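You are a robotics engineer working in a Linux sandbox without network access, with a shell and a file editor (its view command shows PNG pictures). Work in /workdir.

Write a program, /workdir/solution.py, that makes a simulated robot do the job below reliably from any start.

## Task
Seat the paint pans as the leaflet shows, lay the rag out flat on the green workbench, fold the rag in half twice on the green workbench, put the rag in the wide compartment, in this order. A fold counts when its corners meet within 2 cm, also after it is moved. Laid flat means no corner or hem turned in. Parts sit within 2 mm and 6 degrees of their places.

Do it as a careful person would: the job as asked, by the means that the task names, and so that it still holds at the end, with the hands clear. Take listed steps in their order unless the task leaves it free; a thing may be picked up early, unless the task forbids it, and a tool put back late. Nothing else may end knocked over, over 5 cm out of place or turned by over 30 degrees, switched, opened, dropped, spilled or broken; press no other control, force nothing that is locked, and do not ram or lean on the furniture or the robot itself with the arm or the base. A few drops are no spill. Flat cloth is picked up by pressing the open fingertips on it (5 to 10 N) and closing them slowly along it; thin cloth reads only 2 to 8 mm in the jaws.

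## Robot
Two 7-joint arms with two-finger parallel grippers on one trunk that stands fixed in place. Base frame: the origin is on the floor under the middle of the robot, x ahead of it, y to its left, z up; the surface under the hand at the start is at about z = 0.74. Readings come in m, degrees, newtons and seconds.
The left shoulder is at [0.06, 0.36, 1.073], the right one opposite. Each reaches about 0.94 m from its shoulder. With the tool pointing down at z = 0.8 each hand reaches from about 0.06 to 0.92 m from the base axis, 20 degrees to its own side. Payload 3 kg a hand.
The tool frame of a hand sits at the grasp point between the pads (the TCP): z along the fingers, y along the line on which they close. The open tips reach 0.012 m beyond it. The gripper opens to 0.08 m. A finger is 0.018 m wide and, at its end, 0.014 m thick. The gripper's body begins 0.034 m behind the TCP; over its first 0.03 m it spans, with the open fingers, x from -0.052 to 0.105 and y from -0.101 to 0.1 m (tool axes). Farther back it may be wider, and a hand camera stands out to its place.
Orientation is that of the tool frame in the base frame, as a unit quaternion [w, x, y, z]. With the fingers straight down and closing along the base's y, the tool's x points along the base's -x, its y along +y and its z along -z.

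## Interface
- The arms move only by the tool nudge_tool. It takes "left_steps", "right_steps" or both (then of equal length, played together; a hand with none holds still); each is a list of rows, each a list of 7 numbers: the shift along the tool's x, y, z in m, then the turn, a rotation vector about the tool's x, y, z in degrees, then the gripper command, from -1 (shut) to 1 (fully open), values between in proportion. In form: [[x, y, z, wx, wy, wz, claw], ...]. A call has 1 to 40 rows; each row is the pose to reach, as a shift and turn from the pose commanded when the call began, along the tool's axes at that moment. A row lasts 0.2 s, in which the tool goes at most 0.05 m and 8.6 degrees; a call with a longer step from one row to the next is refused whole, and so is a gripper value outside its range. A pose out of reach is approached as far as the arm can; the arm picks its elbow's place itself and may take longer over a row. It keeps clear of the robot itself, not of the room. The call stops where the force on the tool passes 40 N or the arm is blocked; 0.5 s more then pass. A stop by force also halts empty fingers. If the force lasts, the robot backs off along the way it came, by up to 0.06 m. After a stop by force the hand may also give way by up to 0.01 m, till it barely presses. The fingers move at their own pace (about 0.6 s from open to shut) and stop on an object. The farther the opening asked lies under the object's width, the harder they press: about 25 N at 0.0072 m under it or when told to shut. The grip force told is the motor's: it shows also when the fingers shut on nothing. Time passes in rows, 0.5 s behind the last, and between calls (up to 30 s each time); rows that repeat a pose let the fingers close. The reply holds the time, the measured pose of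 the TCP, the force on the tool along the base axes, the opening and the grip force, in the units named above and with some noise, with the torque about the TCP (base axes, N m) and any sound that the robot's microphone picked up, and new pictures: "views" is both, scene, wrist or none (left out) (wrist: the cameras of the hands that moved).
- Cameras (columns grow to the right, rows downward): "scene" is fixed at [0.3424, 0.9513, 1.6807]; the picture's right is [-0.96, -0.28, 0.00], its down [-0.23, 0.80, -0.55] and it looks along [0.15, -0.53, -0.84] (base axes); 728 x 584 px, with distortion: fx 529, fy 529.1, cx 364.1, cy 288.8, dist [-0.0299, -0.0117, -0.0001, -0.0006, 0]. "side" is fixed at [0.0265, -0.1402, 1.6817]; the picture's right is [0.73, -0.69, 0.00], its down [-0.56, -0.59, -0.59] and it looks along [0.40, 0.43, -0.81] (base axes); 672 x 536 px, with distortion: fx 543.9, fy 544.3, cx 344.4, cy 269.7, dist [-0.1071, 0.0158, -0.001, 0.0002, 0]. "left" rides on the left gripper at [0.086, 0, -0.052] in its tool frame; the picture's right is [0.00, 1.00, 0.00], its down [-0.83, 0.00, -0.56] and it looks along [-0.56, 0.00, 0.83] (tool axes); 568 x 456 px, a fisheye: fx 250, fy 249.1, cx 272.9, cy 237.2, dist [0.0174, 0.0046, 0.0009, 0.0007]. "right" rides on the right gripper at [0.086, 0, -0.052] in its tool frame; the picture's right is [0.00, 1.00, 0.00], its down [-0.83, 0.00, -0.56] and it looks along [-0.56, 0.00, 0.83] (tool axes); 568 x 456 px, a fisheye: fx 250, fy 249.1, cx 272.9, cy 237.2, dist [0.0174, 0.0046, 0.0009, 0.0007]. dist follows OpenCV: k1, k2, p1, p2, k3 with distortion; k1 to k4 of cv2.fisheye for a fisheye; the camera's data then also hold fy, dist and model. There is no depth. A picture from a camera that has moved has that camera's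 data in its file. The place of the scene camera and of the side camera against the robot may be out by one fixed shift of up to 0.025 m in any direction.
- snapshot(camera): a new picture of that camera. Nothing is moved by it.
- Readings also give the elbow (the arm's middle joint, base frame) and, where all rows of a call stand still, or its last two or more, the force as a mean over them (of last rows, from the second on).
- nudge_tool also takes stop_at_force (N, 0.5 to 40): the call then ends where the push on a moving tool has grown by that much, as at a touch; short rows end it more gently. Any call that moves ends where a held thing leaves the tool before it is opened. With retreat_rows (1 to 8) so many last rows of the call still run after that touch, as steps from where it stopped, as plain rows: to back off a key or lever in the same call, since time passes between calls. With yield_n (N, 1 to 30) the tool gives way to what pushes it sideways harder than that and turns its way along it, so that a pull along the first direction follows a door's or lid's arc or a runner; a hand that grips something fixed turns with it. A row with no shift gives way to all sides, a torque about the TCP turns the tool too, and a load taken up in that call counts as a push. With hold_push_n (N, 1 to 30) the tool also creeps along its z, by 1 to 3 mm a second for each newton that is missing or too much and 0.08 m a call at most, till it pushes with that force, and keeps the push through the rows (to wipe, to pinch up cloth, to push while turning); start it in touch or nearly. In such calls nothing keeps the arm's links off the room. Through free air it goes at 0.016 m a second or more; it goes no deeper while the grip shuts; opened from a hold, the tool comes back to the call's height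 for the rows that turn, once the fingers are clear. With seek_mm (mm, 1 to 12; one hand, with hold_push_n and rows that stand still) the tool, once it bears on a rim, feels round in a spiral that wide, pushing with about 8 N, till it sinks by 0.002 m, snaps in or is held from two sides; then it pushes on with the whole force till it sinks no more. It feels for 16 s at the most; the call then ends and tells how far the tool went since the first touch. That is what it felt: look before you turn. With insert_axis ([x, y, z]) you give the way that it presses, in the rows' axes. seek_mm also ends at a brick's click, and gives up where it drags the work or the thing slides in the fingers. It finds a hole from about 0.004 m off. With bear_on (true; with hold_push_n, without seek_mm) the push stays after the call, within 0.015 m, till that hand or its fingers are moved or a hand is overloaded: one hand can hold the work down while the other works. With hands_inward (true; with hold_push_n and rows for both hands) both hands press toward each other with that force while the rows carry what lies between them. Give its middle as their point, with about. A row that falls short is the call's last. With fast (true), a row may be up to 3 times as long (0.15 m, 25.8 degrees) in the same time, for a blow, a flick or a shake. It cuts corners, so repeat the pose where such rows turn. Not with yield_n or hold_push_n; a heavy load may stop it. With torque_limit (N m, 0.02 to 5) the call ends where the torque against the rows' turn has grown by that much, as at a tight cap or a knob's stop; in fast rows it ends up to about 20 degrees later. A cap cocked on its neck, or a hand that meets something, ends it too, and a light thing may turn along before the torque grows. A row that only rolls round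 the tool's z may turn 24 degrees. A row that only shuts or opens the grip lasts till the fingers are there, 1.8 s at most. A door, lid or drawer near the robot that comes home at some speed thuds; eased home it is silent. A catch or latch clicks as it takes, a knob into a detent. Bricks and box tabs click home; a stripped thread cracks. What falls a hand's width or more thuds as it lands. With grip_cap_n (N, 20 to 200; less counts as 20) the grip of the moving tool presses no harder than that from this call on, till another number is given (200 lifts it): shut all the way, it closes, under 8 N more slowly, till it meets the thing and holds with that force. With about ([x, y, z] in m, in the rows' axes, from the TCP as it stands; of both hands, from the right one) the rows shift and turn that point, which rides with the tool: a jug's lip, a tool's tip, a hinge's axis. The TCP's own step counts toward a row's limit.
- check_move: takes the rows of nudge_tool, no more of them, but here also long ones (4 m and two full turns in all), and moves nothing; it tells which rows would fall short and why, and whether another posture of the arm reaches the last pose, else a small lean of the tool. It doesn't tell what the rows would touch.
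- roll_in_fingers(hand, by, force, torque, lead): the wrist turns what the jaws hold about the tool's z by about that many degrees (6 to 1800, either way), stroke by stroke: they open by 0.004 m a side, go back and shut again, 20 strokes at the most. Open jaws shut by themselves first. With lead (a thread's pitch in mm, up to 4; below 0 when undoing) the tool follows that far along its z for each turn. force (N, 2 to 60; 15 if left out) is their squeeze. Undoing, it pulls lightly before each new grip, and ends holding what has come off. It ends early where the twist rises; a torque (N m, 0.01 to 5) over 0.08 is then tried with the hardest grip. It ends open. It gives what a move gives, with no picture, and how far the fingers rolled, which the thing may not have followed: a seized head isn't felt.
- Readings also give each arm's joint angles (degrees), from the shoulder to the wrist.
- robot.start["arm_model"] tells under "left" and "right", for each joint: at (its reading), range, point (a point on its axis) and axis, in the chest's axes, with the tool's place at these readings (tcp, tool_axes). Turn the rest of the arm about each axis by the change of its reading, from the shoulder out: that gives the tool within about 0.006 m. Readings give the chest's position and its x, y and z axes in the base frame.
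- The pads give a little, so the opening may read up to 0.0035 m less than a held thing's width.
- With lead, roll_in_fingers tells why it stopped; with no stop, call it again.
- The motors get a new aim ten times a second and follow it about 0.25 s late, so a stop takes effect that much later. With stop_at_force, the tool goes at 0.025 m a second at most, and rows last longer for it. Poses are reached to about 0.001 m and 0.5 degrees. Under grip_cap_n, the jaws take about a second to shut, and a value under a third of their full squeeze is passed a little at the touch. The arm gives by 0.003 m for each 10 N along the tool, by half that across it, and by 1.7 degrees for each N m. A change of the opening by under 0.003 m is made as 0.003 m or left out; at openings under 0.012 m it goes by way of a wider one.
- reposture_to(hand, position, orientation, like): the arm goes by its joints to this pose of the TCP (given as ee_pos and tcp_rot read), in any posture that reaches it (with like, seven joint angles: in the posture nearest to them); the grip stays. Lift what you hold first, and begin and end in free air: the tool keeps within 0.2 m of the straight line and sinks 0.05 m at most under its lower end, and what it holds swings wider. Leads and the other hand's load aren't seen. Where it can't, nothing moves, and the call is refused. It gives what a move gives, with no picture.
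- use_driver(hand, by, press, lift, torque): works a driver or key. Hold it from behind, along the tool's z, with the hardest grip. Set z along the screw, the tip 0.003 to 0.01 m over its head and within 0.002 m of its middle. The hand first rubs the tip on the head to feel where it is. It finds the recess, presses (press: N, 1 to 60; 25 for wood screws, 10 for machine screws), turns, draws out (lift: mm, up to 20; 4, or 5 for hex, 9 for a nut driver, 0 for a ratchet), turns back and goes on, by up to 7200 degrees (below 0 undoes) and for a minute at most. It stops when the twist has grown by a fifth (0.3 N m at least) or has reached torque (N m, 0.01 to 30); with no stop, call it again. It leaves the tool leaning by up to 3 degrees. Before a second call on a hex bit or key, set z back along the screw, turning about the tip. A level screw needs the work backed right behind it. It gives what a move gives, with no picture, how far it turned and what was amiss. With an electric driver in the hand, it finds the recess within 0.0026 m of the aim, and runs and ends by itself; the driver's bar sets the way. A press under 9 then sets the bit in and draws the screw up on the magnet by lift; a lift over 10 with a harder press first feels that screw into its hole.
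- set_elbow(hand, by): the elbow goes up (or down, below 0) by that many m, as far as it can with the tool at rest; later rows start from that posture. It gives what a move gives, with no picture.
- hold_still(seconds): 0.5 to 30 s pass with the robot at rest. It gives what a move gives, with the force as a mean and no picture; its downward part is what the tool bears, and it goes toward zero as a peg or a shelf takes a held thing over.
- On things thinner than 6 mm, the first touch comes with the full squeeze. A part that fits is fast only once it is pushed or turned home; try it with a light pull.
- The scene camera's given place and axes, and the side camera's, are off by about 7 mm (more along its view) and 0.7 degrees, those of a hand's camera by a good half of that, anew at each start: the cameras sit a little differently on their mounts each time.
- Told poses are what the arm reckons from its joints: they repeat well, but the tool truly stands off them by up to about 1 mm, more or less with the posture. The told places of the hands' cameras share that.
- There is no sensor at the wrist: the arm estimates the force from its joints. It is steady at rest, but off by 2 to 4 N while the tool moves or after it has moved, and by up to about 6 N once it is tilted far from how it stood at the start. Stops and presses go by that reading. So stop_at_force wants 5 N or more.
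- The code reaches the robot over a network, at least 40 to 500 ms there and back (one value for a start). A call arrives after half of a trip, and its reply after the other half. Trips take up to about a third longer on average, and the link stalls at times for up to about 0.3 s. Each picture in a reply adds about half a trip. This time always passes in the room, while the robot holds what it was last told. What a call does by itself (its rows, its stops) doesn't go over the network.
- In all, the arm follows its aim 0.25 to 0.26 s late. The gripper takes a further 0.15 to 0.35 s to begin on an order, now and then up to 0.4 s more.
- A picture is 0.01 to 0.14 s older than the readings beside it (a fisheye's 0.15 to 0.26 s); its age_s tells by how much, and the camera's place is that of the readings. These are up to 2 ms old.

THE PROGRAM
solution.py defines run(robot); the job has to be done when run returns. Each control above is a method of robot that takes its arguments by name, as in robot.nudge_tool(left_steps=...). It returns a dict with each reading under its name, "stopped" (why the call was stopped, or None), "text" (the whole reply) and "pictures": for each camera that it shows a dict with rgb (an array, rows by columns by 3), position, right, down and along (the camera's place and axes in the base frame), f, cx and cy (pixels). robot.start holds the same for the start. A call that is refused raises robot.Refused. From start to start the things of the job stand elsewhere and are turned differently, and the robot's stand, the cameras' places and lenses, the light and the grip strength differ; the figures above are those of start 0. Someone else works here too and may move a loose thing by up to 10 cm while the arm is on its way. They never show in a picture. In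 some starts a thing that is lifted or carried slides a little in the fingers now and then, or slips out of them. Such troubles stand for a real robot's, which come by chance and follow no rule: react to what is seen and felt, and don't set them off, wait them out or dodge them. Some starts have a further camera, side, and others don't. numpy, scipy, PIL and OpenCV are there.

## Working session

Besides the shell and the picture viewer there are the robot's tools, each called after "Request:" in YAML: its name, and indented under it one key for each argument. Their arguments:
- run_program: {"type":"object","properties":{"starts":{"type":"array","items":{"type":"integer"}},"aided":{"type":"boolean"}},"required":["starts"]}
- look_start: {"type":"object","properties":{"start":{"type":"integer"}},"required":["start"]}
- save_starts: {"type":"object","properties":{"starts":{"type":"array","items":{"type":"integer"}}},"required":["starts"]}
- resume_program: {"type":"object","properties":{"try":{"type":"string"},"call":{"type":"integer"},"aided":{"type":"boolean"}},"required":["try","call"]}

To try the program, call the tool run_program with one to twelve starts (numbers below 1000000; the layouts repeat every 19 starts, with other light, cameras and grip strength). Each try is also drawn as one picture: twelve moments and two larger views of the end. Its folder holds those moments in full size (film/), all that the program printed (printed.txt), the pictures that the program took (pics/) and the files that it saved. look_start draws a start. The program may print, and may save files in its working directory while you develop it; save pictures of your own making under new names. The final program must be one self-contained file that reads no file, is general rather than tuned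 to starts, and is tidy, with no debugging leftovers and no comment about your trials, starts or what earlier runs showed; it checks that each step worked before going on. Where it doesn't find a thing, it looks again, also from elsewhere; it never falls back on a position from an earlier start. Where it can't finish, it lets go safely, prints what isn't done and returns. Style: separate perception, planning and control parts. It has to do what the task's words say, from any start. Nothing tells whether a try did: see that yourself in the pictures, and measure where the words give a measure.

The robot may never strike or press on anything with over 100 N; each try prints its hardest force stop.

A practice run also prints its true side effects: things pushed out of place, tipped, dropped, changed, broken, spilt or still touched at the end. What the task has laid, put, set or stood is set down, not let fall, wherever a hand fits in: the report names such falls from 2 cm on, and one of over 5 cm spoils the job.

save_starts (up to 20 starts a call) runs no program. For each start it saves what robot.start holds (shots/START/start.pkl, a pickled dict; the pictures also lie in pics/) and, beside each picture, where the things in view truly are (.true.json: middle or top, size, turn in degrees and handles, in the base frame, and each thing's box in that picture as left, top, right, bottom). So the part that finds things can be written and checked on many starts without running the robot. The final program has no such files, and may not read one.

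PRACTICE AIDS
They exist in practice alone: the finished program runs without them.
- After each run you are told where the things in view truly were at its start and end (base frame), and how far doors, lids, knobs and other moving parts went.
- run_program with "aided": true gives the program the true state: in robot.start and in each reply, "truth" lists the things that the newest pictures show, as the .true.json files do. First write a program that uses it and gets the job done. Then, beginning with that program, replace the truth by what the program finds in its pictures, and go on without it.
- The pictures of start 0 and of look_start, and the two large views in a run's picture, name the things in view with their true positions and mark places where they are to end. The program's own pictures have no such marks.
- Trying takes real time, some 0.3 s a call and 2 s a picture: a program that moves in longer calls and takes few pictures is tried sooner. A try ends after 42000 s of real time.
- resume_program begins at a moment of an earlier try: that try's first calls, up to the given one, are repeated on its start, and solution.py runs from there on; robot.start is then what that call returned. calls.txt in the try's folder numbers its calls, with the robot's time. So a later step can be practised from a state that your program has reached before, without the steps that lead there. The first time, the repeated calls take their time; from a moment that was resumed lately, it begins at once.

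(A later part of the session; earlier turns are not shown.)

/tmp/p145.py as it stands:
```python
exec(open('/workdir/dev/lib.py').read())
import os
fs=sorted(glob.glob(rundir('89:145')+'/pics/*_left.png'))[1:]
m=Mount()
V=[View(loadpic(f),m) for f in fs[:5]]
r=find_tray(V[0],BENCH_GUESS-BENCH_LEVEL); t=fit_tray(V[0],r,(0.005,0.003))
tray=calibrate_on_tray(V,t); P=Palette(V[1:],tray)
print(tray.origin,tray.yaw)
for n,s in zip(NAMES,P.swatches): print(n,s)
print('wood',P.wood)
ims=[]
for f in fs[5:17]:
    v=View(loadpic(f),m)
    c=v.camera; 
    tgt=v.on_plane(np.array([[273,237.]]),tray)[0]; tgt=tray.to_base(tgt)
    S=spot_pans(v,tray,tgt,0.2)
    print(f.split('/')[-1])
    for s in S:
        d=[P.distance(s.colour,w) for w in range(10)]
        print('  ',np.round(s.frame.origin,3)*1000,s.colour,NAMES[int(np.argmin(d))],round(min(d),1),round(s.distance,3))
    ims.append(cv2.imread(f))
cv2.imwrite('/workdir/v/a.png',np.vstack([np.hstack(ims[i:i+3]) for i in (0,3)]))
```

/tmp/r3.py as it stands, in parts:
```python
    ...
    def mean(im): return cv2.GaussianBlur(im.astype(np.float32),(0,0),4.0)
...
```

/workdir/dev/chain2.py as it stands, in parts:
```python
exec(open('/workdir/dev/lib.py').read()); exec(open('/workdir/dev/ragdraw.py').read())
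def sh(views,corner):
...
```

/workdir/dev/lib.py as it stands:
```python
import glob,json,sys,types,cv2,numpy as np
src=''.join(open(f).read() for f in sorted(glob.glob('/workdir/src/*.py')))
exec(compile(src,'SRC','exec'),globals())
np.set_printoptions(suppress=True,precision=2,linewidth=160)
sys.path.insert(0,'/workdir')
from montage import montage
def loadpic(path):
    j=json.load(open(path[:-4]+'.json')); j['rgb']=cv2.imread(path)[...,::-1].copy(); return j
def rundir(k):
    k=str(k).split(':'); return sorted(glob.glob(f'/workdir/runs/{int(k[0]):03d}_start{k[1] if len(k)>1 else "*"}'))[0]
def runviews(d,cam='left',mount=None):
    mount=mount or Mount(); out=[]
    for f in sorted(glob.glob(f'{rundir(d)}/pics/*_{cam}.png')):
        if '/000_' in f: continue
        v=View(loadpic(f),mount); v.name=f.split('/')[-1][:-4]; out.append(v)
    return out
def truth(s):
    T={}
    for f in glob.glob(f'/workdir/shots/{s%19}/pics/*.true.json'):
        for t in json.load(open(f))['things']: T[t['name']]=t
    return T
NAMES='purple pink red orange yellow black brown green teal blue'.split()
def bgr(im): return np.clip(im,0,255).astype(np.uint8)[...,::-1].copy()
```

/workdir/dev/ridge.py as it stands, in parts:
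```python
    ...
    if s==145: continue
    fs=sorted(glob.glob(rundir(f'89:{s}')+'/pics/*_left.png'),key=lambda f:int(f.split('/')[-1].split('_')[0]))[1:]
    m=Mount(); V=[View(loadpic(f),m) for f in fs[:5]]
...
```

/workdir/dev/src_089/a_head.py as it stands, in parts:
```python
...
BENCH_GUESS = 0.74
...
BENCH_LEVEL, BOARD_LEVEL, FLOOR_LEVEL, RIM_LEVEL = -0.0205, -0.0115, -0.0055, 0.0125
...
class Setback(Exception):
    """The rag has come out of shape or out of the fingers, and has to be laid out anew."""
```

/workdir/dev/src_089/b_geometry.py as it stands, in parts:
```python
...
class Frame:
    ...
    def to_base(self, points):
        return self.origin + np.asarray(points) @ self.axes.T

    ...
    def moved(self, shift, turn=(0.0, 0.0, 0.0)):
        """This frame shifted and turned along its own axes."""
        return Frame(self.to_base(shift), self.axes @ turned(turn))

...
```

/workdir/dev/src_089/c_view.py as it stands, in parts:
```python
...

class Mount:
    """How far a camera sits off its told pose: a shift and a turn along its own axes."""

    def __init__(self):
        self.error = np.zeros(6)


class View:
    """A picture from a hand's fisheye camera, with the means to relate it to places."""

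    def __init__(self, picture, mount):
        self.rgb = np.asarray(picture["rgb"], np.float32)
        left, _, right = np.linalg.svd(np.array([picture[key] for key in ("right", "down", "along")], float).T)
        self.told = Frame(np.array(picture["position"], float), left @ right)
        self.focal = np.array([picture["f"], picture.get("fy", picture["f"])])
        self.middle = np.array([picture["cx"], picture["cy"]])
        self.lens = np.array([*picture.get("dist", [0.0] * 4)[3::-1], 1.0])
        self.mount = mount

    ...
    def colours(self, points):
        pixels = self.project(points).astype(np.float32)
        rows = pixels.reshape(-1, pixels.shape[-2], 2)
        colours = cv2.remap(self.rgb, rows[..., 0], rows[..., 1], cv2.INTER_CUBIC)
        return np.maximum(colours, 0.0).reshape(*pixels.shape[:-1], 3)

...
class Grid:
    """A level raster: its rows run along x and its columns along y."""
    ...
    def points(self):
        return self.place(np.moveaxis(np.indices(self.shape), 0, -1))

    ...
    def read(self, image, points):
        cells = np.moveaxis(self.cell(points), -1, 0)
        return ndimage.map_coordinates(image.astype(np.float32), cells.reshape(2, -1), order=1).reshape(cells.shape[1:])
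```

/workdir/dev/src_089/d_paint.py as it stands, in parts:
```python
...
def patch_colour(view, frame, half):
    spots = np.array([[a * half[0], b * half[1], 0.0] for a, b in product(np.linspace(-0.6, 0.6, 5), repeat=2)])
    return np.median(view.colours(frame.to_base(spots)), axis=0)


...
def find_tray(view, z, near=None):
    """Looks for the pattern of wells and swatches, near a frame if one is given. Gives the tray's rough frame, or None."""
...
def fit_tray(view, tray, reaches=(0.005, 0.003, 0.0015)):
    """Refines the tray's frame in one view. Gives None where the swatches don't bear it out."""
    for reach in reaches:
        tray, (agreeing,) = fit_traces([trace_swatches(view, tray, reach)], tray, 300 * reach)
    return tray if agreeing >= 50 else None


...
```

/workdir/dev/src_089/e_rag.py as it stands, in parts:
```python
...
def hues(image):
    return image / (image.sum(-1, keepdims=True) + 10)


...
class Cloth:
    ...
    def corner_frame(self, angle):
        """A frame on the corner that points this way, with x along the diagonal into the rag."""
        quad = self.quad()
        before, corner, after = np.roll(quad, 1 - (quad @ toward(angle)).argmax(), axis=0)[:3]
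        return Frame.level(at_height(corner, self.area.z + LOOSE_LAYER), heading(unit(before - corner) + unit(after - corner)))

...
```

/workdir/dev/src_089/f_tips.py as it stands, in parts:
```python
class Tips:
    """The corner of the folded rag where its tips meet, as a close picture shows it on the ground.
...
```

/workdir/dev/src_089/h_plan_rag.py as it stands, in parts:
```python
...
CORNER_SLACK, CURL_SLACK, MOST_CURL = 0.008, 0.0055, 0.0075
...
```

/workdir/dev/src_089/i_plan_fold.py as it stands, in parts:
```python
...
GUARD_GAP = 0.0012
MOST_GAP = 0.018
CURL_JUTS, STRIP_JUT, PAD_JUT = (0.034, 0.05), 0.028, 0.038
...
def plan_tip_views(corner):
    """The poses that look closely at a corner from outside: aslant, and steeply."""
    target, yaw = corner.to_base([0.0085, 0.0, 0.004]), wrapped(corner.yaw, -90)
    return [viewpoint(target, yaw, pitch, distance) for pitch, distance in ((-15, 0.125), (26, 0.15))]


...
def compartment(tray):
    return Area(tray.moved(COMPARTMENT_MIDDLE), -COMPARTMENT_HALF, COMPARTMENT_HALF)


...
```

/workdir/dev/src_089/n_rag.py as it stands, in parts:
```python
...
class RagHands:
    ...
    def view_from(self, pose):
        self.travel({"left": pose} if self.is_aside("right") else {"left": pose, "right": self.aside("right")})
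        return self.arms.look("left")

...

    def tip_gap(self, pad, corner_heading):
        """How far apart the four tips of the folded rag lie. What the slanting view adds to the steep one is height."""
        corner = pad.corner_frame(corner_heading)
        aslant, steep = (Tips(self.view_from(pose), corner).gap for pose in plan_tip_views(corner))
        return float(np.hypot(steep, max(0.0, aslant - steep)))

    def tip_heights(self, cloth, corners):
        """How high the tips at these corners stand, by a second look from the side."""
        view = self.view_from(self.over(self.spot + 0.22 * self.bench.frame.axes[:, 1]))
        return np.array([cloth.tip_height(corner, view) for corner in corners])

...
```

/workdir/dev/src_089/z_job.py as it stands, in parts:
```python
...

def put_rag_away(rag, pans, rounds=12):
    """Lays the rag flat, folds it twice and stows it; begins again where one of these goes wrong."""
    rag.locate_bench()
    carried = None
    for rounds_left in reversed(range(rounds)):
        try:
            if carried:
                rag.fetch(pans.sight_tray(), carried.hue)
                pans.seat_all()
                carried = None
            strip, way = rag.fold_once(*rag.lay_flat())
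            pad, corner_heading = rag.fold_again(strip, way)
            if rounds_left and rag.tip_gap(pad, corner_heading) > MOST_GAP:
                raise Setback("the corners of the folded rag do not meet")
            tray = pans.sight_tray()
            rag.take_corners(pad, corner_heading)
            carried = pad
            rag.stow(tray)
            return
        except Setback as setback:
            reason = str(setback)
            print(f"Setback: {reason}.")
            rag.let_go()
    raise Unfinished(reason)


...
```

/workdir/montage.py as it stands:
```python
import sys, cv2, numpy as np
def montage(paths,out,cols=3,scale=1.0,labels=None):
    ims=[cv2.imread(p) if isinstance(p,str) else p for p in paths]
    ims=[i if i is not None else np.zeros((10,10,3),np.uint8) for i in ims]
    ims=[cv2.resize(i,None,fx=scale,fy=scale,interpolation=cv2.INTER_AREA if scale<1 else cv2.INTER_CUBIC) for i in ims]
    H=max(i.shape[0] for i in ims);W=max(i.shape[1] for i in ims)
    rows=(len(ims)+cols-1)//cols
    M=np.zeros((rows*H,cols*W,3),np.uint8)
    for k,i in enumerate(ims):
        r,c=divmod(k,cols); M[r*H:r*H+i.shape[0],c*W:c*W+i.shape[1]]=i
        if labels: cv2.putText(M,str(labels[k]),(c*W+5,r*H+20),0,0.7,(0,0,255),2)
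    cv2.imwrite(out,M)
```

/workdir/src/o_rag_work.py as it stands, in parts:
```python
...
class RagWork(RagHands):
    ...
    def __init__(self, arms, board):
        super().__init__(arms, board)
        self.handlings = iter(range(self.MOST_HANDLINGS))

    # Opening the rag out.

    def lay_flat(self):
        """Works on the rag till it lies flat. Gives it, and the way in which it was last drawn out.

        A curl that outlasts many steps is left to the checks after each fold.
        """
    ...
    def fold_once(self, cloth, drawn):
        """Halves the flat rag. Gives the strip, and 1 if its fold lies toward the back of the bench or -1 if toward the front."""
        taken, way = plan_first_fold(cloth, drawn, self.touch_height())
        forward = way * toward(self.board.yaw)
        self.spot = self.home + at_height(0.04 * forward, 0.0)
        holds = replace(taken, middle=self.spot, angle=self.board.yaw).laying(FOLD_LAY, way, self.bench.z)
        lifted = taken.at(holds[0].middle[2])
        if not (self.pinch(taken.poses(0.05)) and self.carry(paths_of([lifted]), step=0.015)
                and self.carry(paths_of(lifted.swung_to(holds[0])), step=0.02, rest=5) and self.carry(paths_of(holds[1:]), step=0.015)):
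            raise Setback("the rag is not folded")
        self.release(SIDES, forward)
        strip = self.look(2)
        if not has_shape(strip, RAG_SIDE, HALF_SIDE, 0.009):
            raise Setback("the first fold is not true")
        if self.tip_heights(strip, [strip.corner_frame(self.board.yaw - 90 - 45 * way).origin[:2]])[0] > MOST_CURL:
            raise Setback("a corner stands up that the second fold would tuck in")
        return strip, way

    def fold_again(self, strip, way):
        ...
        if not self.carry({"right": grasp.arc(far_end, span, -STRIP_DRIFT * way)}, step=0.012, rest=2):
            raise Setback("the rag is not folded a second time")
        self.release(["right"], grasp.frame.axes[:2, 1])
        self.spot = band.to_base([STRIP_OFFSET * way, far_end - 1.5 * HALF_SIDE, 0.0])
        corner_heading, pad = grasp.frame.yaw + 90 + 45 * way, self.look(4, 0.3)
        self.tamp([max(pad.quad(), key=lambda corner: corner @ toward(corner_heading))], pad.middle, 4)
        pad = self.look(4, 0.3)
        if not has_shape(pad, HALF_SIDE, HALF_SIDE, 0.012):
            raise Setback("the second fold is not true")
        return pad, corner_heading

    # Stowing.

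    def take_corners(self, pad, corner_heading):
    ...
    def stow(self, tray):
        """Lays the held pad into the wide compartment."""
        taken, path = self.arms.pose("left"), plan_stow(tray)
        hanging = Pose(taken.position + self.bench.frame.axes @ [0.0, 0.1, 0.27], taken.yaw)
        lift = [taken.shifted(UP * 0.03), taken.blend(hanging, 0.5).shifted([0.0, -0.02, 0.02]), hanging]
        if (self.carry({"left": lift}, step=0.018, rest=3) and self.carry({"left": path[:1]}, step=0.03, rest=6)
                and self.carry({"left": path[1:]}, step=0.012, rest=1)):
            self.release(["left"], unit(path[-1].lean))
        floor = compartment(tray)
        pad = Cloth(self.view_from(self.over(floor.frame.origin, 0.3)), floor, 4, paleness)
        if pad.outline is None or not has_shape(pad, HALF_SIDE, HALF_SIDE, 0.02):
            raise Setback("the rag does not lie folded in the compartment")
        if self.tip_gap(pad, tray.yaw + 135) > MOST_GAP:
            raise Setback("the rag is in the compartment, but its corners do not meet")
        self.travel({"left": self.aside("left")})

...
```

Request:
save_starts:
  starts: [5020,5021,5022,5023,5024,5025,5026,5027,5028,5029,5030,5031,5032,5033,5034,5035,5036,5037,5038,5039]

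```text
shots/5020: start.pkl, pics/000_scene.true.json, pics/000_right.true.json, pics/000_left.true.json, pics/000_side.true.json
shots/5021: start.pkl, pics/000_scene.true.json, pics/000_right.true.json, pics/000_left.true.json, pics/000_side.true.json
shots/5022: start.pkl, pics/000_scene.true.json, pics/000_right.true.json, pics/000_left.true.json, pics/000_side.true.json
shots/5023: start.pkl, pics/000_scene.true.json, pics/000_right.true.json, pics/000_left.true.json, pics/000_side.true.json
shots/5024: start.pkl, pics/000_scene.true.json, pics/000_right.true.json, pics/000_left.true.json, pics/000_side.true.json
shots/5025: start.pkl, pics/000_scene.true.json, pics/000_right.true.json, pics/000_left.true.json, pics/000_side.true.json
shots/5026: start.pkl, pics/000_scene.true.json, pics/000_right.true.json, pics/000_left.true.json, pics/000_side.true.json
shots/5027: start.pkl, pics/000_scene.true.json, pics/000_right.true.json, pics/000_left.true.json, pics/000_side.true.json
shots/5028: start.pkl, pics/000_scene.true.json, pics/000_right.true.json, pics/000_left.true.json, pics/000_side.true.json
shots/5029: start.pkl, pics/000_scene.true.json, pics/000_right.true.json, pics/000_left.true.json, pics/000_side.true.json
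shots/5030: start.pkl, pics/000_scene.true.json, pics/000_right.true.json, pics/000_left.true.json, pics/000_side.true.json
shots/5031: start.pkl, pics/000_scene.true.json, pics/000_right.true.json, pics/000_left.true.json, pics/000_side.true.json
shots/5032: start.pkl, pics/000_scene.true.json, pics/000_right.true.json, pics/000_left.true.json, pics/000_side.true.json
shots/5033: start.pkl, pics/000_scene.true.json, pics/000_right.true.json, pics/000_left.true.json, pics/000_side.true.json
shots/5034: start.pkl, pics/000_scene.true.json, pics/000_right.true.json, pics/000_left.true.json, pics/000_side.true.json
shots/5035: start.pkl, pics/000_scene.true.json, pics/000_right.true.json, pics/000_left.true.json, pics/000_side.true.json
shots/5036: start.pkl, pics/000_scene.true.json, pics/000_right.true.json, pics/000_left.true.json, pics/000_side.true.json
shots/5037: start.pkl, pics/000_scene.true.json, pics/000_right.true.json, pics/000_left.true.json, pics/000_side.true.json
shots/5038: start.pkl, pics/000_scene.true.json, pics/000_right.true.json, pics/000_left.true.json, pics/000_side.true.json
shots/5039: start.pkl, pics/000_scene.true.json, pics/000_right.true.json, pics/000_left.true.json, pics/000_side.true.json
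```

Request:
save_starts:
  starts: [5040,5041,5042,5043,5044,5045,5046,5047,5048,5049,5050,5051,5052,5053,5054,5055,5056,5057,5058,5059]

```text
shots/5040: start.pkl, pics/000_scene.true.json, pics/000_right.true.json, pics/000_left.true.json, pics/000_side.true.json
shots/5041: start.pkl, pics/000_scene.true.json, pics/000_right.true.json, pics/000_left.true.json, pics/000_side.true.json
shots/5042: start.pkl, pics/000_scene.true.json, pics/000_right.true.json, pics/000_left.true.json, pics/000_side.true.json
shots/5043: start.pkl, pics/000_scene.true.json, pics/000_right.true.json, pics/000_left.true.json, pics/000_side.true.json
shots/5044: start.pkl, pics/000_scene.true.json, pics/000_right.true.json, pics/000_left.true.json, pics/000_side.true.json
shots/5045: start.pkl, pics/000_scene.true.json, pics/000_right.true.json, pics/000_left.true.json, pics/000_side.true.json
shots/5046: start.pkl, pics/000_scene.true.json, pics/000_right.true.json, pics/000_left.true.json, pics/000_side.true.json
shots/5047: start.pkl, pics/000_scene.true.json, pics/000_right.true.json, pics/000_left.true.json, pics/000_side.true.json
shots/5048: start.pkl, pics/000_scene.true.json, pics/000_right.true.json, pics/000_left.true.json, pics/000_side.true.json
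shots/5049: start.pkl, pics/000_scene.true.json, pics/000_right.true.json, pics/000_left.true.json, pics/000_side.true.json
shots/5050: start.pkl, pics/000_scene.true.json, pics/000_right.true.json, pics/000_left.true.json, pics/000_side.true.json
shots/5051: start.pkl, pics/000_scene.true.json, pics/000_right.true.json, pics/000_left.true.json, pics/000_side.true.json
shots/5052: start.pkl, pics/000_scene.true.json, pics/000_right.true.json, pics/000_left.true.json, pics/000_side.true.json
shots/5053: start.pkl, pics/000_scene.true.json, pics/000_right.true.json, pics/000_left.true.json, pics/000_side.true.json
shots/5054: start.pkl, pics/000_scene.true.json, pics/000_right.true.json, pics/000_left.true.json, pics/000_side.true.json
shots/5055: start.pkl, pics/000_scene.true.json, pics/000_right.true.json, pics/000_left.true.json, pics/000_side.true.json
shots/5056: start.pkl, pics/000_scene.true.json, pics/000_right.true.json, pics/000_left.true.json, pics/000_side.true.json
shots/5057: start.pkl, pics/000_scene.true.json, pics/000_right.true.json, pics/000_left.true.json, pics/000_side.true.json
shots/5058: start.pkl, pics/000_scene.true.json, pics/000_right.true.json, pics/000_left.true.json, pics/000_side.true.json
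shots/5059: start.pkl, pics/000_scene.true.json, pics/000_right.true.json, pics/000_left.true.json, pics/000_side.true.json
```

Request:
save_starts:
  starts: [5060,5061,5062,5063,5064,5065,5066,5067,5068,5069,5070,5071,5072,5073,5074,5075,5076,5077,5078,5079]

```text
shots/5060: start.pkl, pics/000_scene.true.json, pics/000_right.true.json, pics/000_left.true.json, pics/000_side.true.json
shots/5061: start.pkl, pics/000_scene.true.json, pics/000_right.true.json, pics/000_left.true.json, pics/000_side.true.json
shots/5062: start.pkl, pics/000_scene.true.json, pics/000_right.true.json, pics/000_left.true.json, pics/000_side.true.json
shots/5063: start.pkl, pics/000_scene.true.json, pics/000_right.true.json, pics/000_left.true.json, pics/000_side.true.json
shots/5064: start.pkl, pics/000_scene.true.json, pics/000_right.true.json, pics/000_left.true.json, pics/000_side.true.json
shots/5065: start.pkl, pics/000_scene.true.json, pics/000_right.true.json, pics/000_left.true.json, pics/000_side.true.json
shots/5066: start.pkl, pics/000_scene.true.json, pics/000_right.true.json, pics/000_left.true.json, pics/000_side.true.json
shots/5067: start.pkl, pics/000_scene.true.json, pics/000_right.true.json, pics/000_left.true.json, pics/000_side.true.json
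shots/5068: start.pkl, pics/000_scene.true.json, pics/000_right.true.json, pics/000_left.true.json, pics/000_side.true.json
shots/5069: start.pkl, pics/000_scene.true.json, pics/000_right.true.json, pics/000_left.true.json, pics/000_side.true.json
shots/5070: start.pkl, pics/000_scene.true.json, pics/000_right.true.json, pics/000_left.true.json, pics/000_side.true.json
shots/5071: start.pkl, pics/000_scene.true.json, pics/000_right.true.json, pics/000_left.true.json, pics/000_side.true.json
shots/5072: start.pkl, pics/000_scene.true.json, pics/000_right.true.json, pics/000_left.true.json, pics/000_side.true.json
shots/5073: start.pkl, pics/000_scene.true.json, pics/000_right.true.json, pics/000_left.true.json, pics/000_side.true.json
shots/5074: start.pkl, pics/000_scene.true.json, pics/000_right.true.json, pics/000_left.true.json, pics/000_side.true.json
shots/5075: start.pkl, pics/000_scene.true.json, pics/000_right.true.json, pics/000_left.true.json, pics/000_side.true.json
shots/5076: start.pkl, pics/000_scene.true.json, pics/000_right.true.json, pics/000_left.true.json, pics/000_side.true.json
shots/5077: start.pkl, pics/000_scene.true.json, pics/000_right.true.json, pics/000_left.true.json, pics/000_side.true.json
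shots/5078: start.pkl, pics/000_scene.true.json, pics/000_right.true.json, pics/000_left.true.json, pics/000_side.true.json
shots/5079: start.pkl, pics/000_scene.true.json, pics/000_right.true.json, pics/000_left.true.json, pics/000_side.true.json
```

Request:
save_starts:
  starts: [5080,5081,5082,5083,5084,5085,5086,5087,5088,5089,5090,5091,5092,5093,5094,5095,5096,5097,5098,5099]

```text
shots/5080: start.pkl, pics/000_scene.true.json, pics/000_right.true.json, pics/000_left.true.json, pics/000_side.true.json
shots/5081: start.pkl, pics/000_scene.true.json, pics/000_right.true.json, pics/000_left.true.json, pics/000_side.true.json
shots/5082: start.pkl, pics/000_scene.true.json, pics/000_right.true.json, pics/000_left.true.json, pics/000_side.true.json
shots/5083: start.pkl, pics/000_scene.true.json, pics/000_right.true.json, pics/000_left.true.json, pics/000_side.true.json
shots/5084: start.pkl, pics/000_scene.true.json, pics/000_right.true.json, pics/000_left.true.json, pics/000_side.true.json
shots/5085: start.pkl, pics/000_scene.true.json, pics/000_right.true.json, pics/000_left.true.json, pics/000_side.true.json
shots/5086: start.pkl, pics/000_scene.true.json, pics/000_right.true.json, pics/000_left.true.json, pics/000_side.true.json
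shots/5087: start.pkl, pics/000_scene.true.json, pics/000_right.true.json, pics/000_left.true.json, pics/000_side.true.json
shots/5088: start.pkl, pics/000_scene.true.json, pics/000_right.true.json, pics/000_left.true.json, pics/000_side.true.json
shots/5089: start.pkl, pics/000_scene.true.json, pics/000_right.true.json, pics/000_left.true.json, pics/000_side.true.json
shots/5090: start.pkl, pics/000_scene.true.json, pics/000_right.true.json, pics/000_left.true.json, pics/000_side.true.json
shots/5091: start.pkl, pics/000_scene.true.json, pics/000_right.true.json, pics/000_left.true.json, pics/000_side.true.json
shots/5092: start.pkl, pics/000_scene.true.json, pics/000_right.true.json, pics/000_left.true.json, pics/000_side.true.json
shots/5093: start.pkl, pics/000_scene.true.json, pics/000_right.true.json, pics/000_left.true.json, pics/000_side.true.json
shots/5094: start.pkl, pics/000_scene.true.json, pics/000_right.true.json, pics/000_left.true.json, pics/000_side.true.json
shots/5095: start.pkl, pics/000_scene.true.json, pics/000_right.true.json, pics/000_left.true.json, pics/000_side.true.json
shots/5096: start.pkl, pics/000_scene.true.json, pics/000_right.true.json, pics/000_left.true.json, pics/000_side.true.json
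shots/5097: start.pkl, pics/000_scene.true.json, pics/000_right.true.json, pics/000_left.true.json, pics/000_side.true.json
shots/5098: start.pkl, pics/000_scene.true.json, pics/000_right.true.json, pics/000_left.true.json, pics/000_side.true.json
shots/5099: start.pkl, pics/000_scene.true.json, pics/000_right.true.json, pics/000_left.true.json, pics/000_side.true.json
```

```bash
cd /workdir; cat > /tmp/wb.py <<'E'
exec(open('/workdir/dev/lib.py').read())
def white(rgb):
    px=rgb.reshape(-1,3).astype(float); px=px[px.max(1)<250]; lo=px.min(1)
    return px[lo>=np.percentile(lo,92)].mean(0)
for s in range(140,152):
    fs=sorted(glob.glob(rundir(f'89:{s}')+'/pics/*_left.png'),key=lambda f:int(f.split('/')[-1].split('_')[0]))[1:]
    m=Mount(); V=[View(loadpic(f),m) for f in fs[:5]]
    r=find_tray(V[0],BENCH_GUESS-BENCH_LEVEL); tray=fit_tray(V[0],r,(0.005,0.003))
    w=patch_colour(V[0],tray.moved([0.028,0,0]),np.array([0.008,0.08])); p=white(V[0].rgb); p0=white(cv2.imread(rundir(f'89:{s}')+'/pics/000_left.png')[...,::-1])
    print(s,'tray',round(w[1]),w/w[1],'pct',round(p[1]),p/p[1],'start',round(p0[1]),p0/p0[1])
R=[]
for s in range(5000,5100):
    im=cv2.imread(f'/workdir/shots/{s}/pics/000_left.png')[...,::-1]; p=white(im); g=im[...,1].astype(np.float32)
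    noise=np.median(abs(g-cv2.GaussianBlur(g,(0,0),1.5))[60:400,100:450]); sharp=np.percentile(abs(cv2.Laplacian(cv2.GaussianBlur(g,(0,0),.6),-1))[60:400,100:450],99.5)/p[1]
    R.append((s,p[1],p[0]/p[2],p[1]/np.sqrt(p[0]*p[2]),(im.max(-1)>250).mean()*100,noise,sharp*100,np.median(g)))
R=np.array(R)
for k,n in enumerate('level R/B G clip noise sharp median'.split(),1):
    o=R[R[:,k].argsort()]; print(n,'med %.2f'%np.median(R[:,k]),'low',[(int(r[0]),round(float(r[k]),2)) for r in o[:4]],'high',[(int(r[0]),round(float(r[k]),2)) for r in o[-4:]])
fs=[f'/workdir/shots/{s}/pics/000_left.png' for s in range(5020,5100)]
montage(fs,'/workdir/v/a.png',12,.28,[f.split('/')[3][-2:] for f in fs])
E
python /tmp/wb.py
```

```text
140 tray 188 [1.08 1.   0.95] pct 222 [1.05 1.   0.98] start 181 [1.06 1.   0.98]
141 tray 175 [1.04 1.   0.97] pct 221 [1.03 1.   1.  ] start 215 [1.04 1.   0.99]
142 tray 184 [1.01 1.   0.99] pct 215 [1.   1.   1.01] start 214 [1.   1.   1.02]
143 tray 200 [1.05 1.   0.95] pct 231 [1.03 1.   0.99] start 231 [1.02 1.   1.  ]
144 tray 150 [1.06 1.   0.98] pct 182 [1.05 1.   1.  ] start 183 [1.05 1.   1.  ]
145 tray 97 [1.02 1.   0.97] pct 114 [1.02 1.   0.98] start 113 [1.01 1.   1.  ]
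146 tray 202 [1.05 1.   0.95] pct 222 [1.05 1.   0.96] start 223 [1.04 1.   0.97]
147 tray 170 [1.01 1.   0.99] pct 204 [0.99 1.   1.02] start 201 [0.99 1.   1.03]
148 tray 200 [1.12 1.   0.9 ] pct 204 [1.12 1.   0.91] start 200 [1.12 1.   0.9 ]
149 tray 179 [1.05 1.   0.99] pct 208 [1.04 1.   1.  ] start 203 [1.05 1.   1.  ]
150 tray 155 [1.02 1.   0.99] pct 196 [1.01 1.   1.03] start 208 [1.   1.   1.03]
151 tray 156 [1.01 1.   0.98] pct 185 [1.01 1.   0.99] start 196 [1.01 1.   1.  ]
level med 209.45 low [(5049, 166.95), (5012, 169.3), (5057, 169.64), (5068, 175.07)] high [(5072, 233.42), (5019, 233.48), (5099, 235.16), (5002, 238.21)]
R/B med 1.03 low [(5062, 0.86), (5011, 0.94), (5027, 0.94), (5063, 0.94)] high [(5082, 1.16), (5037, 1.18), (5092, 1.18), (5012, 1.45)]
G med 0.99 low [(5012, 0.97), (5046, 0.97), (5020, 0.97), (5059, 0.98)] high [(5013, 1.01), (5079, 1.01), (5003, 1.02), (5062, 1.02)]
clip med 0.03 low [(5001, 0.0), (5007, 0.0), (5010, 0.0), (5011, 0.0)] high [(5016, 7.7), (5064, 8.17), (5012, 8.93), (5025, 11.08)]
noise med 1.82 low [(5066, 1.12), (5009, 1.13), (5005, 1.14), (5081, 1.15)] high [(5057, 2.58), (5077, 2.61), (5022, 2.69), (5099, 2.85)]
sharp med 22.41 low [(5081, 9.8), (5037, 12.41), (5039, 13.01), (5079, 13.69)] high [(5027, 37.08), (5009, 37.15), (5078, 38.33), (5057, 40.0)]
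median med 100.50 low [(5049, 72.0), (5007, 79.0), (5068, 80.0), (5057, 82.0)] high [(5055, 120.0), (5037, 122.0), (5016, 128.0), (5025, 133.0)]
```

View /workdir/v/a.png

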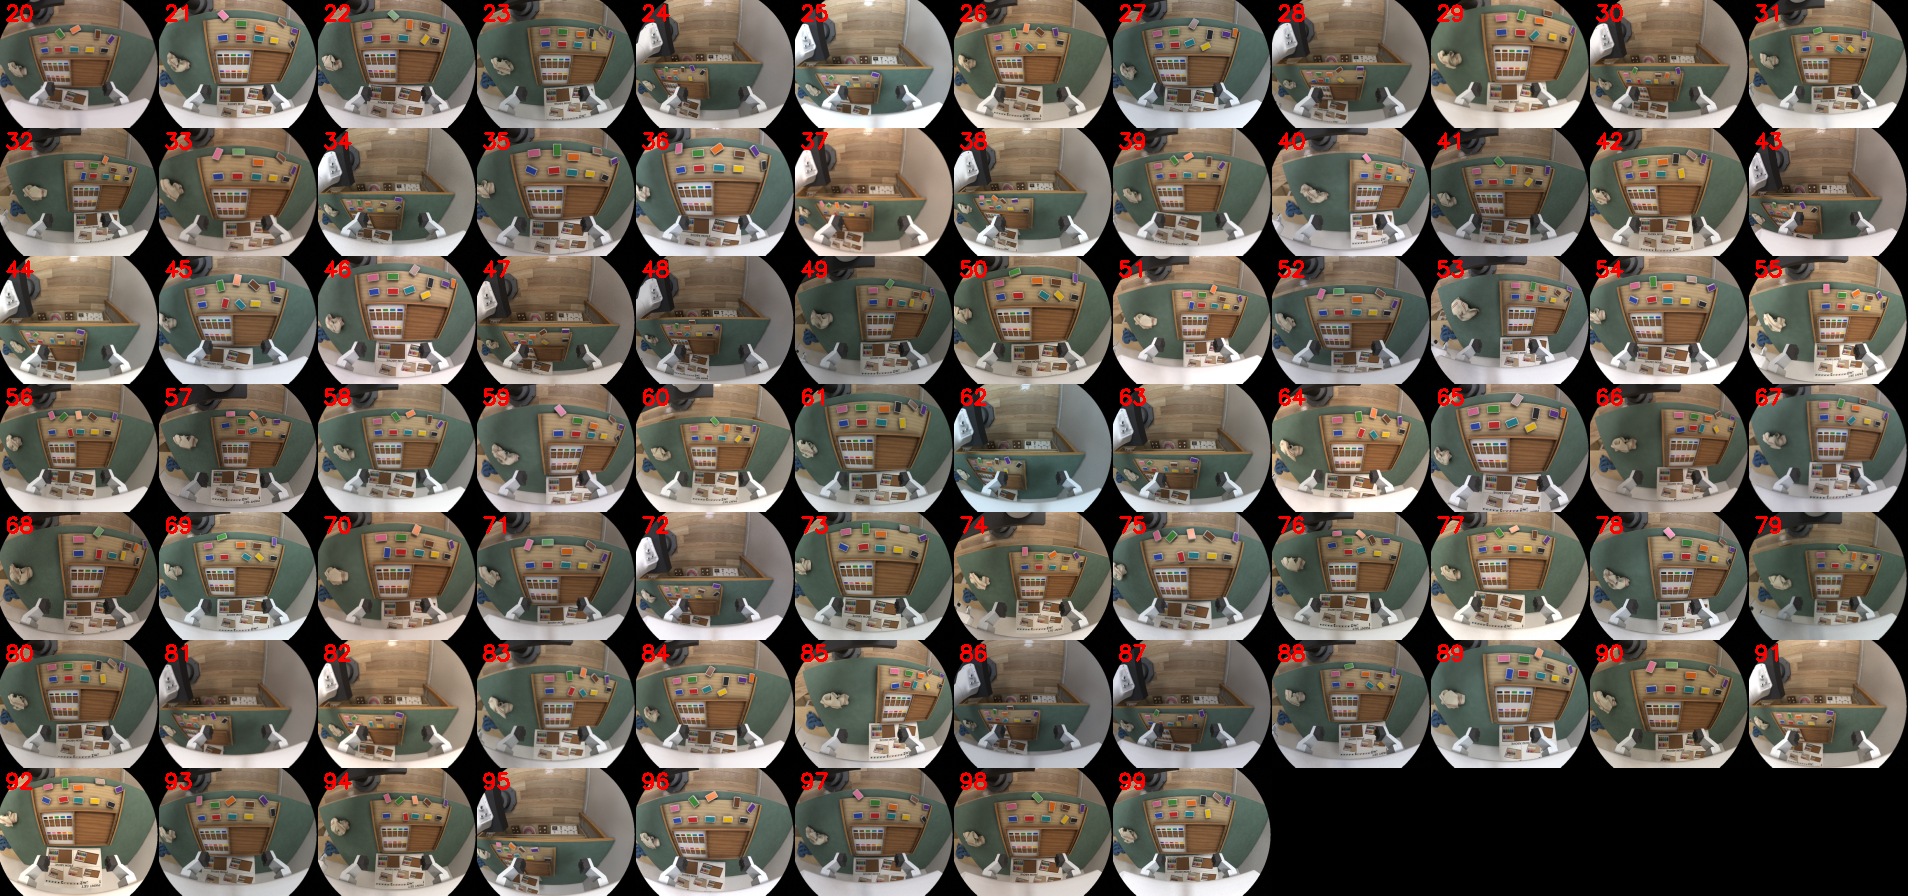

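```bash
cd /workdir; python - <<'E'
def sub(f,a,b):
    s=open(f).read(); assert s.count(a)==1,(f,a,s.count(a)); open(f,'w').write(s.replace(a,b))
sub('src/c_view.py','''class Mount:
    """How far a camera sits off its told pose: a shift and a turn along its own axes."""

    def __init__(self):
        self.error = np.zeros(6)
''','''class Mount:
    """A camera's own faults: its shift and turn off the told pose along its axes, its colour cast and a low exposure."""

    WHITE = np.float32([208, 200, 199])

    def __init__(self):
        self.error = np.zeros(6)
        self.gains = None

    def balanced(self, rgb):
        """The picture with true colours, judged by the palest parts of the camera's first one."""
        if self.gains is None:
            pixels = rgb[rgb.max(-1) < 250]
            white = pixels[pixels.min(1) >= np.percentile(pixels.min(1), 92)].mean(0)
            self.gains = self.WHITE / white * max(1.0, white[1] / self.WHITE[1])
        return rgb * self.gains
''')
sub('src/c_view.py','self.rgb = np.asarray(picture["rgb"], np.float32)','self.rgb = mount.balanced(np.asarray(picture["rgb"], np.float32))')
open('src/f_tips.py','a').write('''

def tip_gap(views, corner):
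    """How far apart the tips at a corner lie. What the slanting view adds to the steep one is height."""
    aslant, steep = (Tips(view, corner).gap for view in views)
    return float(np.hypot(steep, max(0.0, aslant - steep)))


def hump_height(views, corner):
    """How high the stripes run next to a corner, which is where the views agree best on them. A tucked-in tip lifts them."""
    def likeness(height):
        spots = corner.to_base(Grid([0.039, 0.0], 0.013, height, 0.001).points())
        return np.corrcoef([(hues(view.colours(spots)) @ [1, -1, 0]).ravel() for view in views])[0, 1]

    return float(max(np.arange(0.0, 0.02, 0.00025), key=likeness))
''')
sub('src/i_plan_fold.py','MOST_GAP = 0.018','MOST_GAP, MOST_HUMP = 0.018, 0.0081')
sub('src/n_rag.py','''    def tip_gap(self, pad, corner_heading):
        """How far apart the four tips of the folded rag lie. What the slanting view adds to the steep one is height."""
        corner = pad.corner_frame(corner_heading)
        aslant, steep = (Tips(self.view_from(pose), corner).gap for pose in plan_tip_views(corner))
        return float(np.hypot(steep, max(0.0, aslant - steep)))
''','''    def view_tips(self, pad, corner_heading):
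        """Looks closely at the four tips of the folded rag. Gives the views, and the frame of that corner."""
        corner = pad.corner_frame(corner_heading)
        return [self.view_from(pose) for pose in plan_tip_views(corner)], corner
''')
f='src/o_rag_work.py'
sub(f,'''        self.handlings = iter(range(self.MOST_HANDLINGS))
''','''        self.handlings = iter(range(self.MOST_HANDLINGS))
        self.last_round = False

    def demand(self, met, complaint):
        """Has the work begin again unless a condition is met. The last round goes on, to be judged in the compartment."""
        if not met and not self.last_round:
            raise Setback(complaint)
''')
sub(f,'''        if self.tip_heights(strip, [strip.corner_frame(self.board.yaw - 90 - 45 * way).origin[:2]])[0] > MOST_CURL:
            raise Setback("a corner stands up that the second fold would tuck in")
''','''        curl, = self.tip_heights(strip, [strip.corner_frame(self.board.yaw - 90 - 45 * way).origin[:2]])
        self.demand(curl <= MOST_CURL, "a corner stands up that the second fold would tuck in")
''')
sub(f,'''            raise Setback("the second fold is not true")
        return pad''','''            raise Setback("the second fold is not true")
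        views, corner = self.view_tips(pad, corner_heading)
        self.demand(tip_gap(views, corner) <= MOST_GAP, "the corners of the folded rag do not meet")
        self.demand(hump_height(views, corner) <= MOST_HUMP, "a corner of the folded rag is tucked in")
        return pad''')
sub(f,'if self.tip_gap(pad, tray.yaw + 135) > MOST_GAP:','if tip_gap(*self.view_tips(pad, tray.yaw + 135)) > MOST_GAP:')
f='src/z_job.py'
sub(f,'rounds=12','rounds=20')
sub(f,'''        try:
            if carried:''','''        rag.last_round = not rounds_left
        try:
            if carried:''')
sub(f,'''            if rounds_left and rag.tip_gap(pad, corner_heading) > MOST_GAP:
                raise Setback("the corners of the folded rag do not meet")
''','')
E
./build.sh; python dev/unused.py; python /tmp/p145.py | grep -c -E "yellow|pink"; python /tmp/p145.py | sed -n 13,40p; cat dev/dbg.py; cat dev/full.py; sed -n 1,110p src/h_plan_rag.py
```

```text
unused ['_']
undefined ['trouble']
12
017_left.png
   [373. 497. 762.] [ 25.31  45.07 119.1 ] blue 4.4 0.208
   [359. 567. 760.] [140.92  19.5   18.15] red 2.4 0.21
   [356. 620. 761.] [15.74 88.98 97.23] teal 6.6 0.229
   [295. 566. 761.] [41.42 97.55 31.51] green 3.8 0.195
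   [295. 484. 761.] [174.97  80.75 112.88] pink 2.4 0.188
   [294. 649. 760.] [181.62  80.27  17.2 ] orange 2.7 0.233
   [452. 471. 788.] [68.55 45.54 25.61] brown 8.3 0.238
019_left.png
   [451. 608. 788.] [73.22 47.37 26.97] brown 6.4 0.238
   [375. 496. 759.] [ 28.99  49.33 125.28] blue 2.9 0.26
   [359. 566. 760.] [147.1   25.42  23.21] red 3.3 0.219
   [356. 619. 761.] [ 20.51  94.11 102.58] teal 4.1 0.203
   [351. 724. 759.] [188.66 146.06   8.97] yellow 5.9 0.214
   [295. 566. 761.] [ 44.57 100.41  35.27] green 2.8 0.203
   [296. 482. 759.] [185.04  87.87 120.15] pink 2.7 0.251
   [295. 648. 762.] [187.87  82.7   19.09] orange 4.1 0.184
   [258. 717. 760.] [130.14 102.72  96.03] brown 12.7 0.198
   [451. 608. 788.] [73.75 48.   27.3 ] brown 6.5 0.238
025_left.png
   [358. 618. 760.] [ 23.9   92.92 100.68] teal 4.2 0.265
   [352. 723. 760.] [185.05 144.58  14.17] yellow 2.4 0.21
   [328. 862. 760.] [24.06 22.72 22.88] black 2.0 0.204
   [296. 646. 760.] [185.74  84.07  24.95] orange 3.6 0.235
   [254. 855. 751.] [ 69.53  35.95 103.87] purple 3.5 0.205
   [259. 717. 758.] [98.83 63.07 46.53] brown 6.0 0.2
027_left.png
   [575. 576. 772.] [102.87  67.73  41.51] brown 10.0 0.28


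# ---------------- dev only ----------------
import time as _time, pickle as _pickle
np.set_printoptions(suppress=True,precision=2,linewidth=170)
_T0=_time.time(); NAMES='purple pink red orange yellow black brown green teal blue'.split()
TRUTH={}; CALLS=[0]
class _Spy:
    def __init__(s,r): s._r=r; s.start=r.start; s.Refused=r.Refused; s._t(r.start)
    def _t(s,rep):
        for t in rep.get('truth') or []:
            o=TRUTH.get(t['name'])
            if o and 'middle' in o and 'middle' in t and t['name'] in ('paint leaflet','sketch box','paint board','blue t-shirt') and length(np.subtract(o['middle'],t['middle']))>.0021: log('   MOVED',t['name'],o['middle'],t['middle'])
            TRUTH[t['name']]=t
    def __getattr__(s,n):
        def f(**kw):
            rep=getattr(s._r,n)(**kw); CALLS[0]+=1; s._t(rep)
            st=rep.get('stopped') or ''
            if st and 'changed by as much' not in st: log('   stopped:',st[8:90])
            if 'passed its limit' in st: log('   FORCE',n,{k:v for k,v in kw.items() if 'steps' not in k},[(h,rep[h+'_ee_pos'],rep[h+'_ft_force'],rep[h+'_joint angles']) for h in SIDES])
            for ln in rep['text'].split('\n'):
                if 'short' in ln and not rep.get('stopped'): log('   SHORT',ln[:260])
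                if 'sound' in ln or 'heard' in ln: log('   SOUND',ln[:100])
            s.rep=rep
            return rep
        return f
def log(*a):
    with open('log.txt','a') as f: print('[%d]'%CALLS[0],*a,file=f)
def traced(cls,name,after=None,before=None):
    f=getattr(cls,name)
    def g(self,*a,**k):
        if before: before(self,*a)
        r=f(self,*a,**k)
        if after: after(self,r,*a)
        return r
    setattr(cls,name,g)
_tg=RagWork.tip_gap
def _tg2(s,pad,h):
    corner=pad.corner_frame(h); gs=[]; tag='close' if pad.area is not s.bench else 'padc'
    for pose in plan_tip_views(corner):
        class C: pass
        c=C(); c.view=s.view_from(pose); c.area=s.bench; c.layers=0; _save(c,tag)
        _LOOKS[-1].update(corner=(corner.origin,corner.axes),diag=True); _pickle.dump(_LOOKS,open('looks.pkl','wb'))
        gs.append(Tips(c.view,corner).gap)
    log('== tips',tag,_mm(gs),_cs())
    if tag=='close' and _FORCE: _FORCE.pop(); return 1.
    return float(np.mean(gs))
RagWork.tip_gap=_tg2
RagWork.MOST_STEPS=30
_N=[0]; _lf=RagWork.lay_flat; _FORCE=[]
def _lf2(s):
    _N[0]+=1
    if _N[0]>4: raise Unfinished('dev cap')
    return _lf(s)
RagWork.lay_flat=_lf2
traced(PanWork,'seat_all',lambda s,r: log('== PANS t %.0f'%s.arms.reading['clock']))
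_run=run
def run(robot):
    _run(_Spy(robot)); log('== DONE',_cs())


# ======================================================================================
# Planning: the rag
# ======================================================================================

# Ways of laying hanging cloth down. Each station: advance, height of the TCP over the bench, lean.
# They set out shallowly, so that the lower end is drawn along and does not tuck under.
HEM_LAY = ((-0.235, 0.32, 27), (-0.225, 0.295, 27), (-0.125, 0.26, 18), (-0.025, 0.16, 9), (0.105, 0.05, 0), (0.115, 0.02, 0))
LONG_LAY = ((-0.235, 0.385, 29), (-0.225, 0.36, 29), (-0.105, 0.265, 18), (-0.015, 0.17, 9), (0.105, 0.05, 0), (0.115, 0.02, 0))
# The way of fingers that press a corner down: inset, height.
TAMPING = ((0.036, 0.05), (0.036, 0.012), (0.015, 0.001))
SETBACK = 0.022
MOST_REPEATS = 4
# How blunt a corner may be, from what height on its tip is mended, and how high it may stand at the most.
CORNER_SLACK, CURL_SLACK, MOST_CURL = 0.008, 0.0055, 0.0075


def overhead(point, height, yaw=0.0):
    """The pose whose camera looks straight down on a point, with the fingers out of the way."""
    pose = Pose(np.zeros(3), yaw, 16 * toward(yaw), MAX_OPENING)
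    return pose.shifted(point + UP * height - pose.frame.to_base(CAMERA_PLACE))


def easiest_yaw(hand, offset):
    """The yaw in the middle of the wrist's range, for a hand at this offset from its shoulder."""
    return heading(offset) - 45 * SIDES[hand]


def within_reach(hand, shoulder, pose, period=360.0):
    """The pose with its yaw in the wrist's range, or None if the arm can't take it."""
    offset = (pose.position - shoulder)[:2]
    easiest = easiest_yaw(hand, offset)
    yaw = wrapped(pose.yaw, easiest, period)
    return replace(pose, yaw=yaw) if abs(yaw - easiest) < 148 and 0.365 < length(offset) < 0.8 else None


def hands_apart(poses):
    """The gap between the bodies of the two grippers."""
    left, right = poses.values()
    return min(float(Block(a.frame, (-0.052, -0.101, -0.1), (0.105, 0.101, -0.034)).distance(
        b.frame.to_base(hand_points(MAX_OPENING))).min()) for a, b in ((left, right), (right, left)))


@dataclass(frozen=True)
class Hold:
    """Both hands facing each other across a middle. At angle 0 the left one is on the +y side.

    The splay leans them apart; the lean tips both along the direction of the angle.
    """
    middle: np.ndarray
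    angle: float
    half: float
    splay: float = 0.0
    lean: float = 0.0

    @staticmethod
    def of(poses):
        left, right = poses["left"], poses["right"]
        line = (left.position - right.position)[:2]
        return Hold((left.position + right.position) / 2, wrapped(heading(line) - 90), length(line) / 2, float(left.lean @ unit(line)))

    def poses(self, opening=None):
        forward = toward(self.angle)
        across = square_to(forward)
        return {hand: Pose(self.middle + at_height(side * self.half * across, 0.0), self.angle - 90 * side,
                           self.lean * forward + side * self.splay * across, opening)
                for hand, side in (("left", 1), ("right", -1))}

    def at(self, z):
        return replace(self, middle=at_height(self.middle, z))

    def swung_to(self, other):
        """The holds on the way to another one, close enough to keep the hands' distance."""
        count = 1 + int(abs(other.angle - self.angle) / 12)
        return [replace(other, middle=self.middle + (other.middle - self.middle) * share,
                        angle=self.angle + (other.angle - self.angle) * share) for share in np.arange(1, count + 1) / count]

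    def laying(self, stations, way, bench):
        """The holds that lay the cloth from here, forward if way is 1 and backward if it is -1."""
        return [replace(self, middle=at_height(self.middle[:2] + way * advance * toward(self.angle), bench + height),
                        lean=way * lean) for advance, height, lean in stations]


def paths_of(holds, opening=None):
    return {hand: [hold.poses(opening)[hand] for hold in holds] for hand in ("left", "right")}


@dataclass(frozen=True)
class Pinch:
    """Where one hand or both take the rag, and on which side of them its free edge lies."""
    poses: dict
    outward: np.ndarray
    score: float
    is_hem: bool = False


def hem_pose(corner, other, z):
    """The pose that takes a corner closing across the side that leads toward the other one."""
    along = max(corner.sides, key=lambda side: side @ (other.point - corner.point))
    inward = square_to(along) * np.sign(square_to(along) @ corner.inward)
    setback = max(SETBACK, 0.005 + 0.048 / np.tan(np.radians(np.clip(corner.angle, 45, 89))))
    return Pose(at_height(corner.point + setback * along + 0.029 * inward, z), heading(along), opening=0.043), inward


def end_pose(cloth, corner, along, z):
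    """The pose nearest to a jutting end that has both fingers on the cloth, closing across a line."""
    across = square_to(along)
    pads = np.array([a * along + b * across for a in (-0.012, 0.0, 0.012) for b in (-0.028, -0.018, 0.018, 0.028)])
    steps = sorted(product(np.arange(0.022, 0.09, 0.003), np.arange(-0.045, 0.046, 0.003)), key=length)
```

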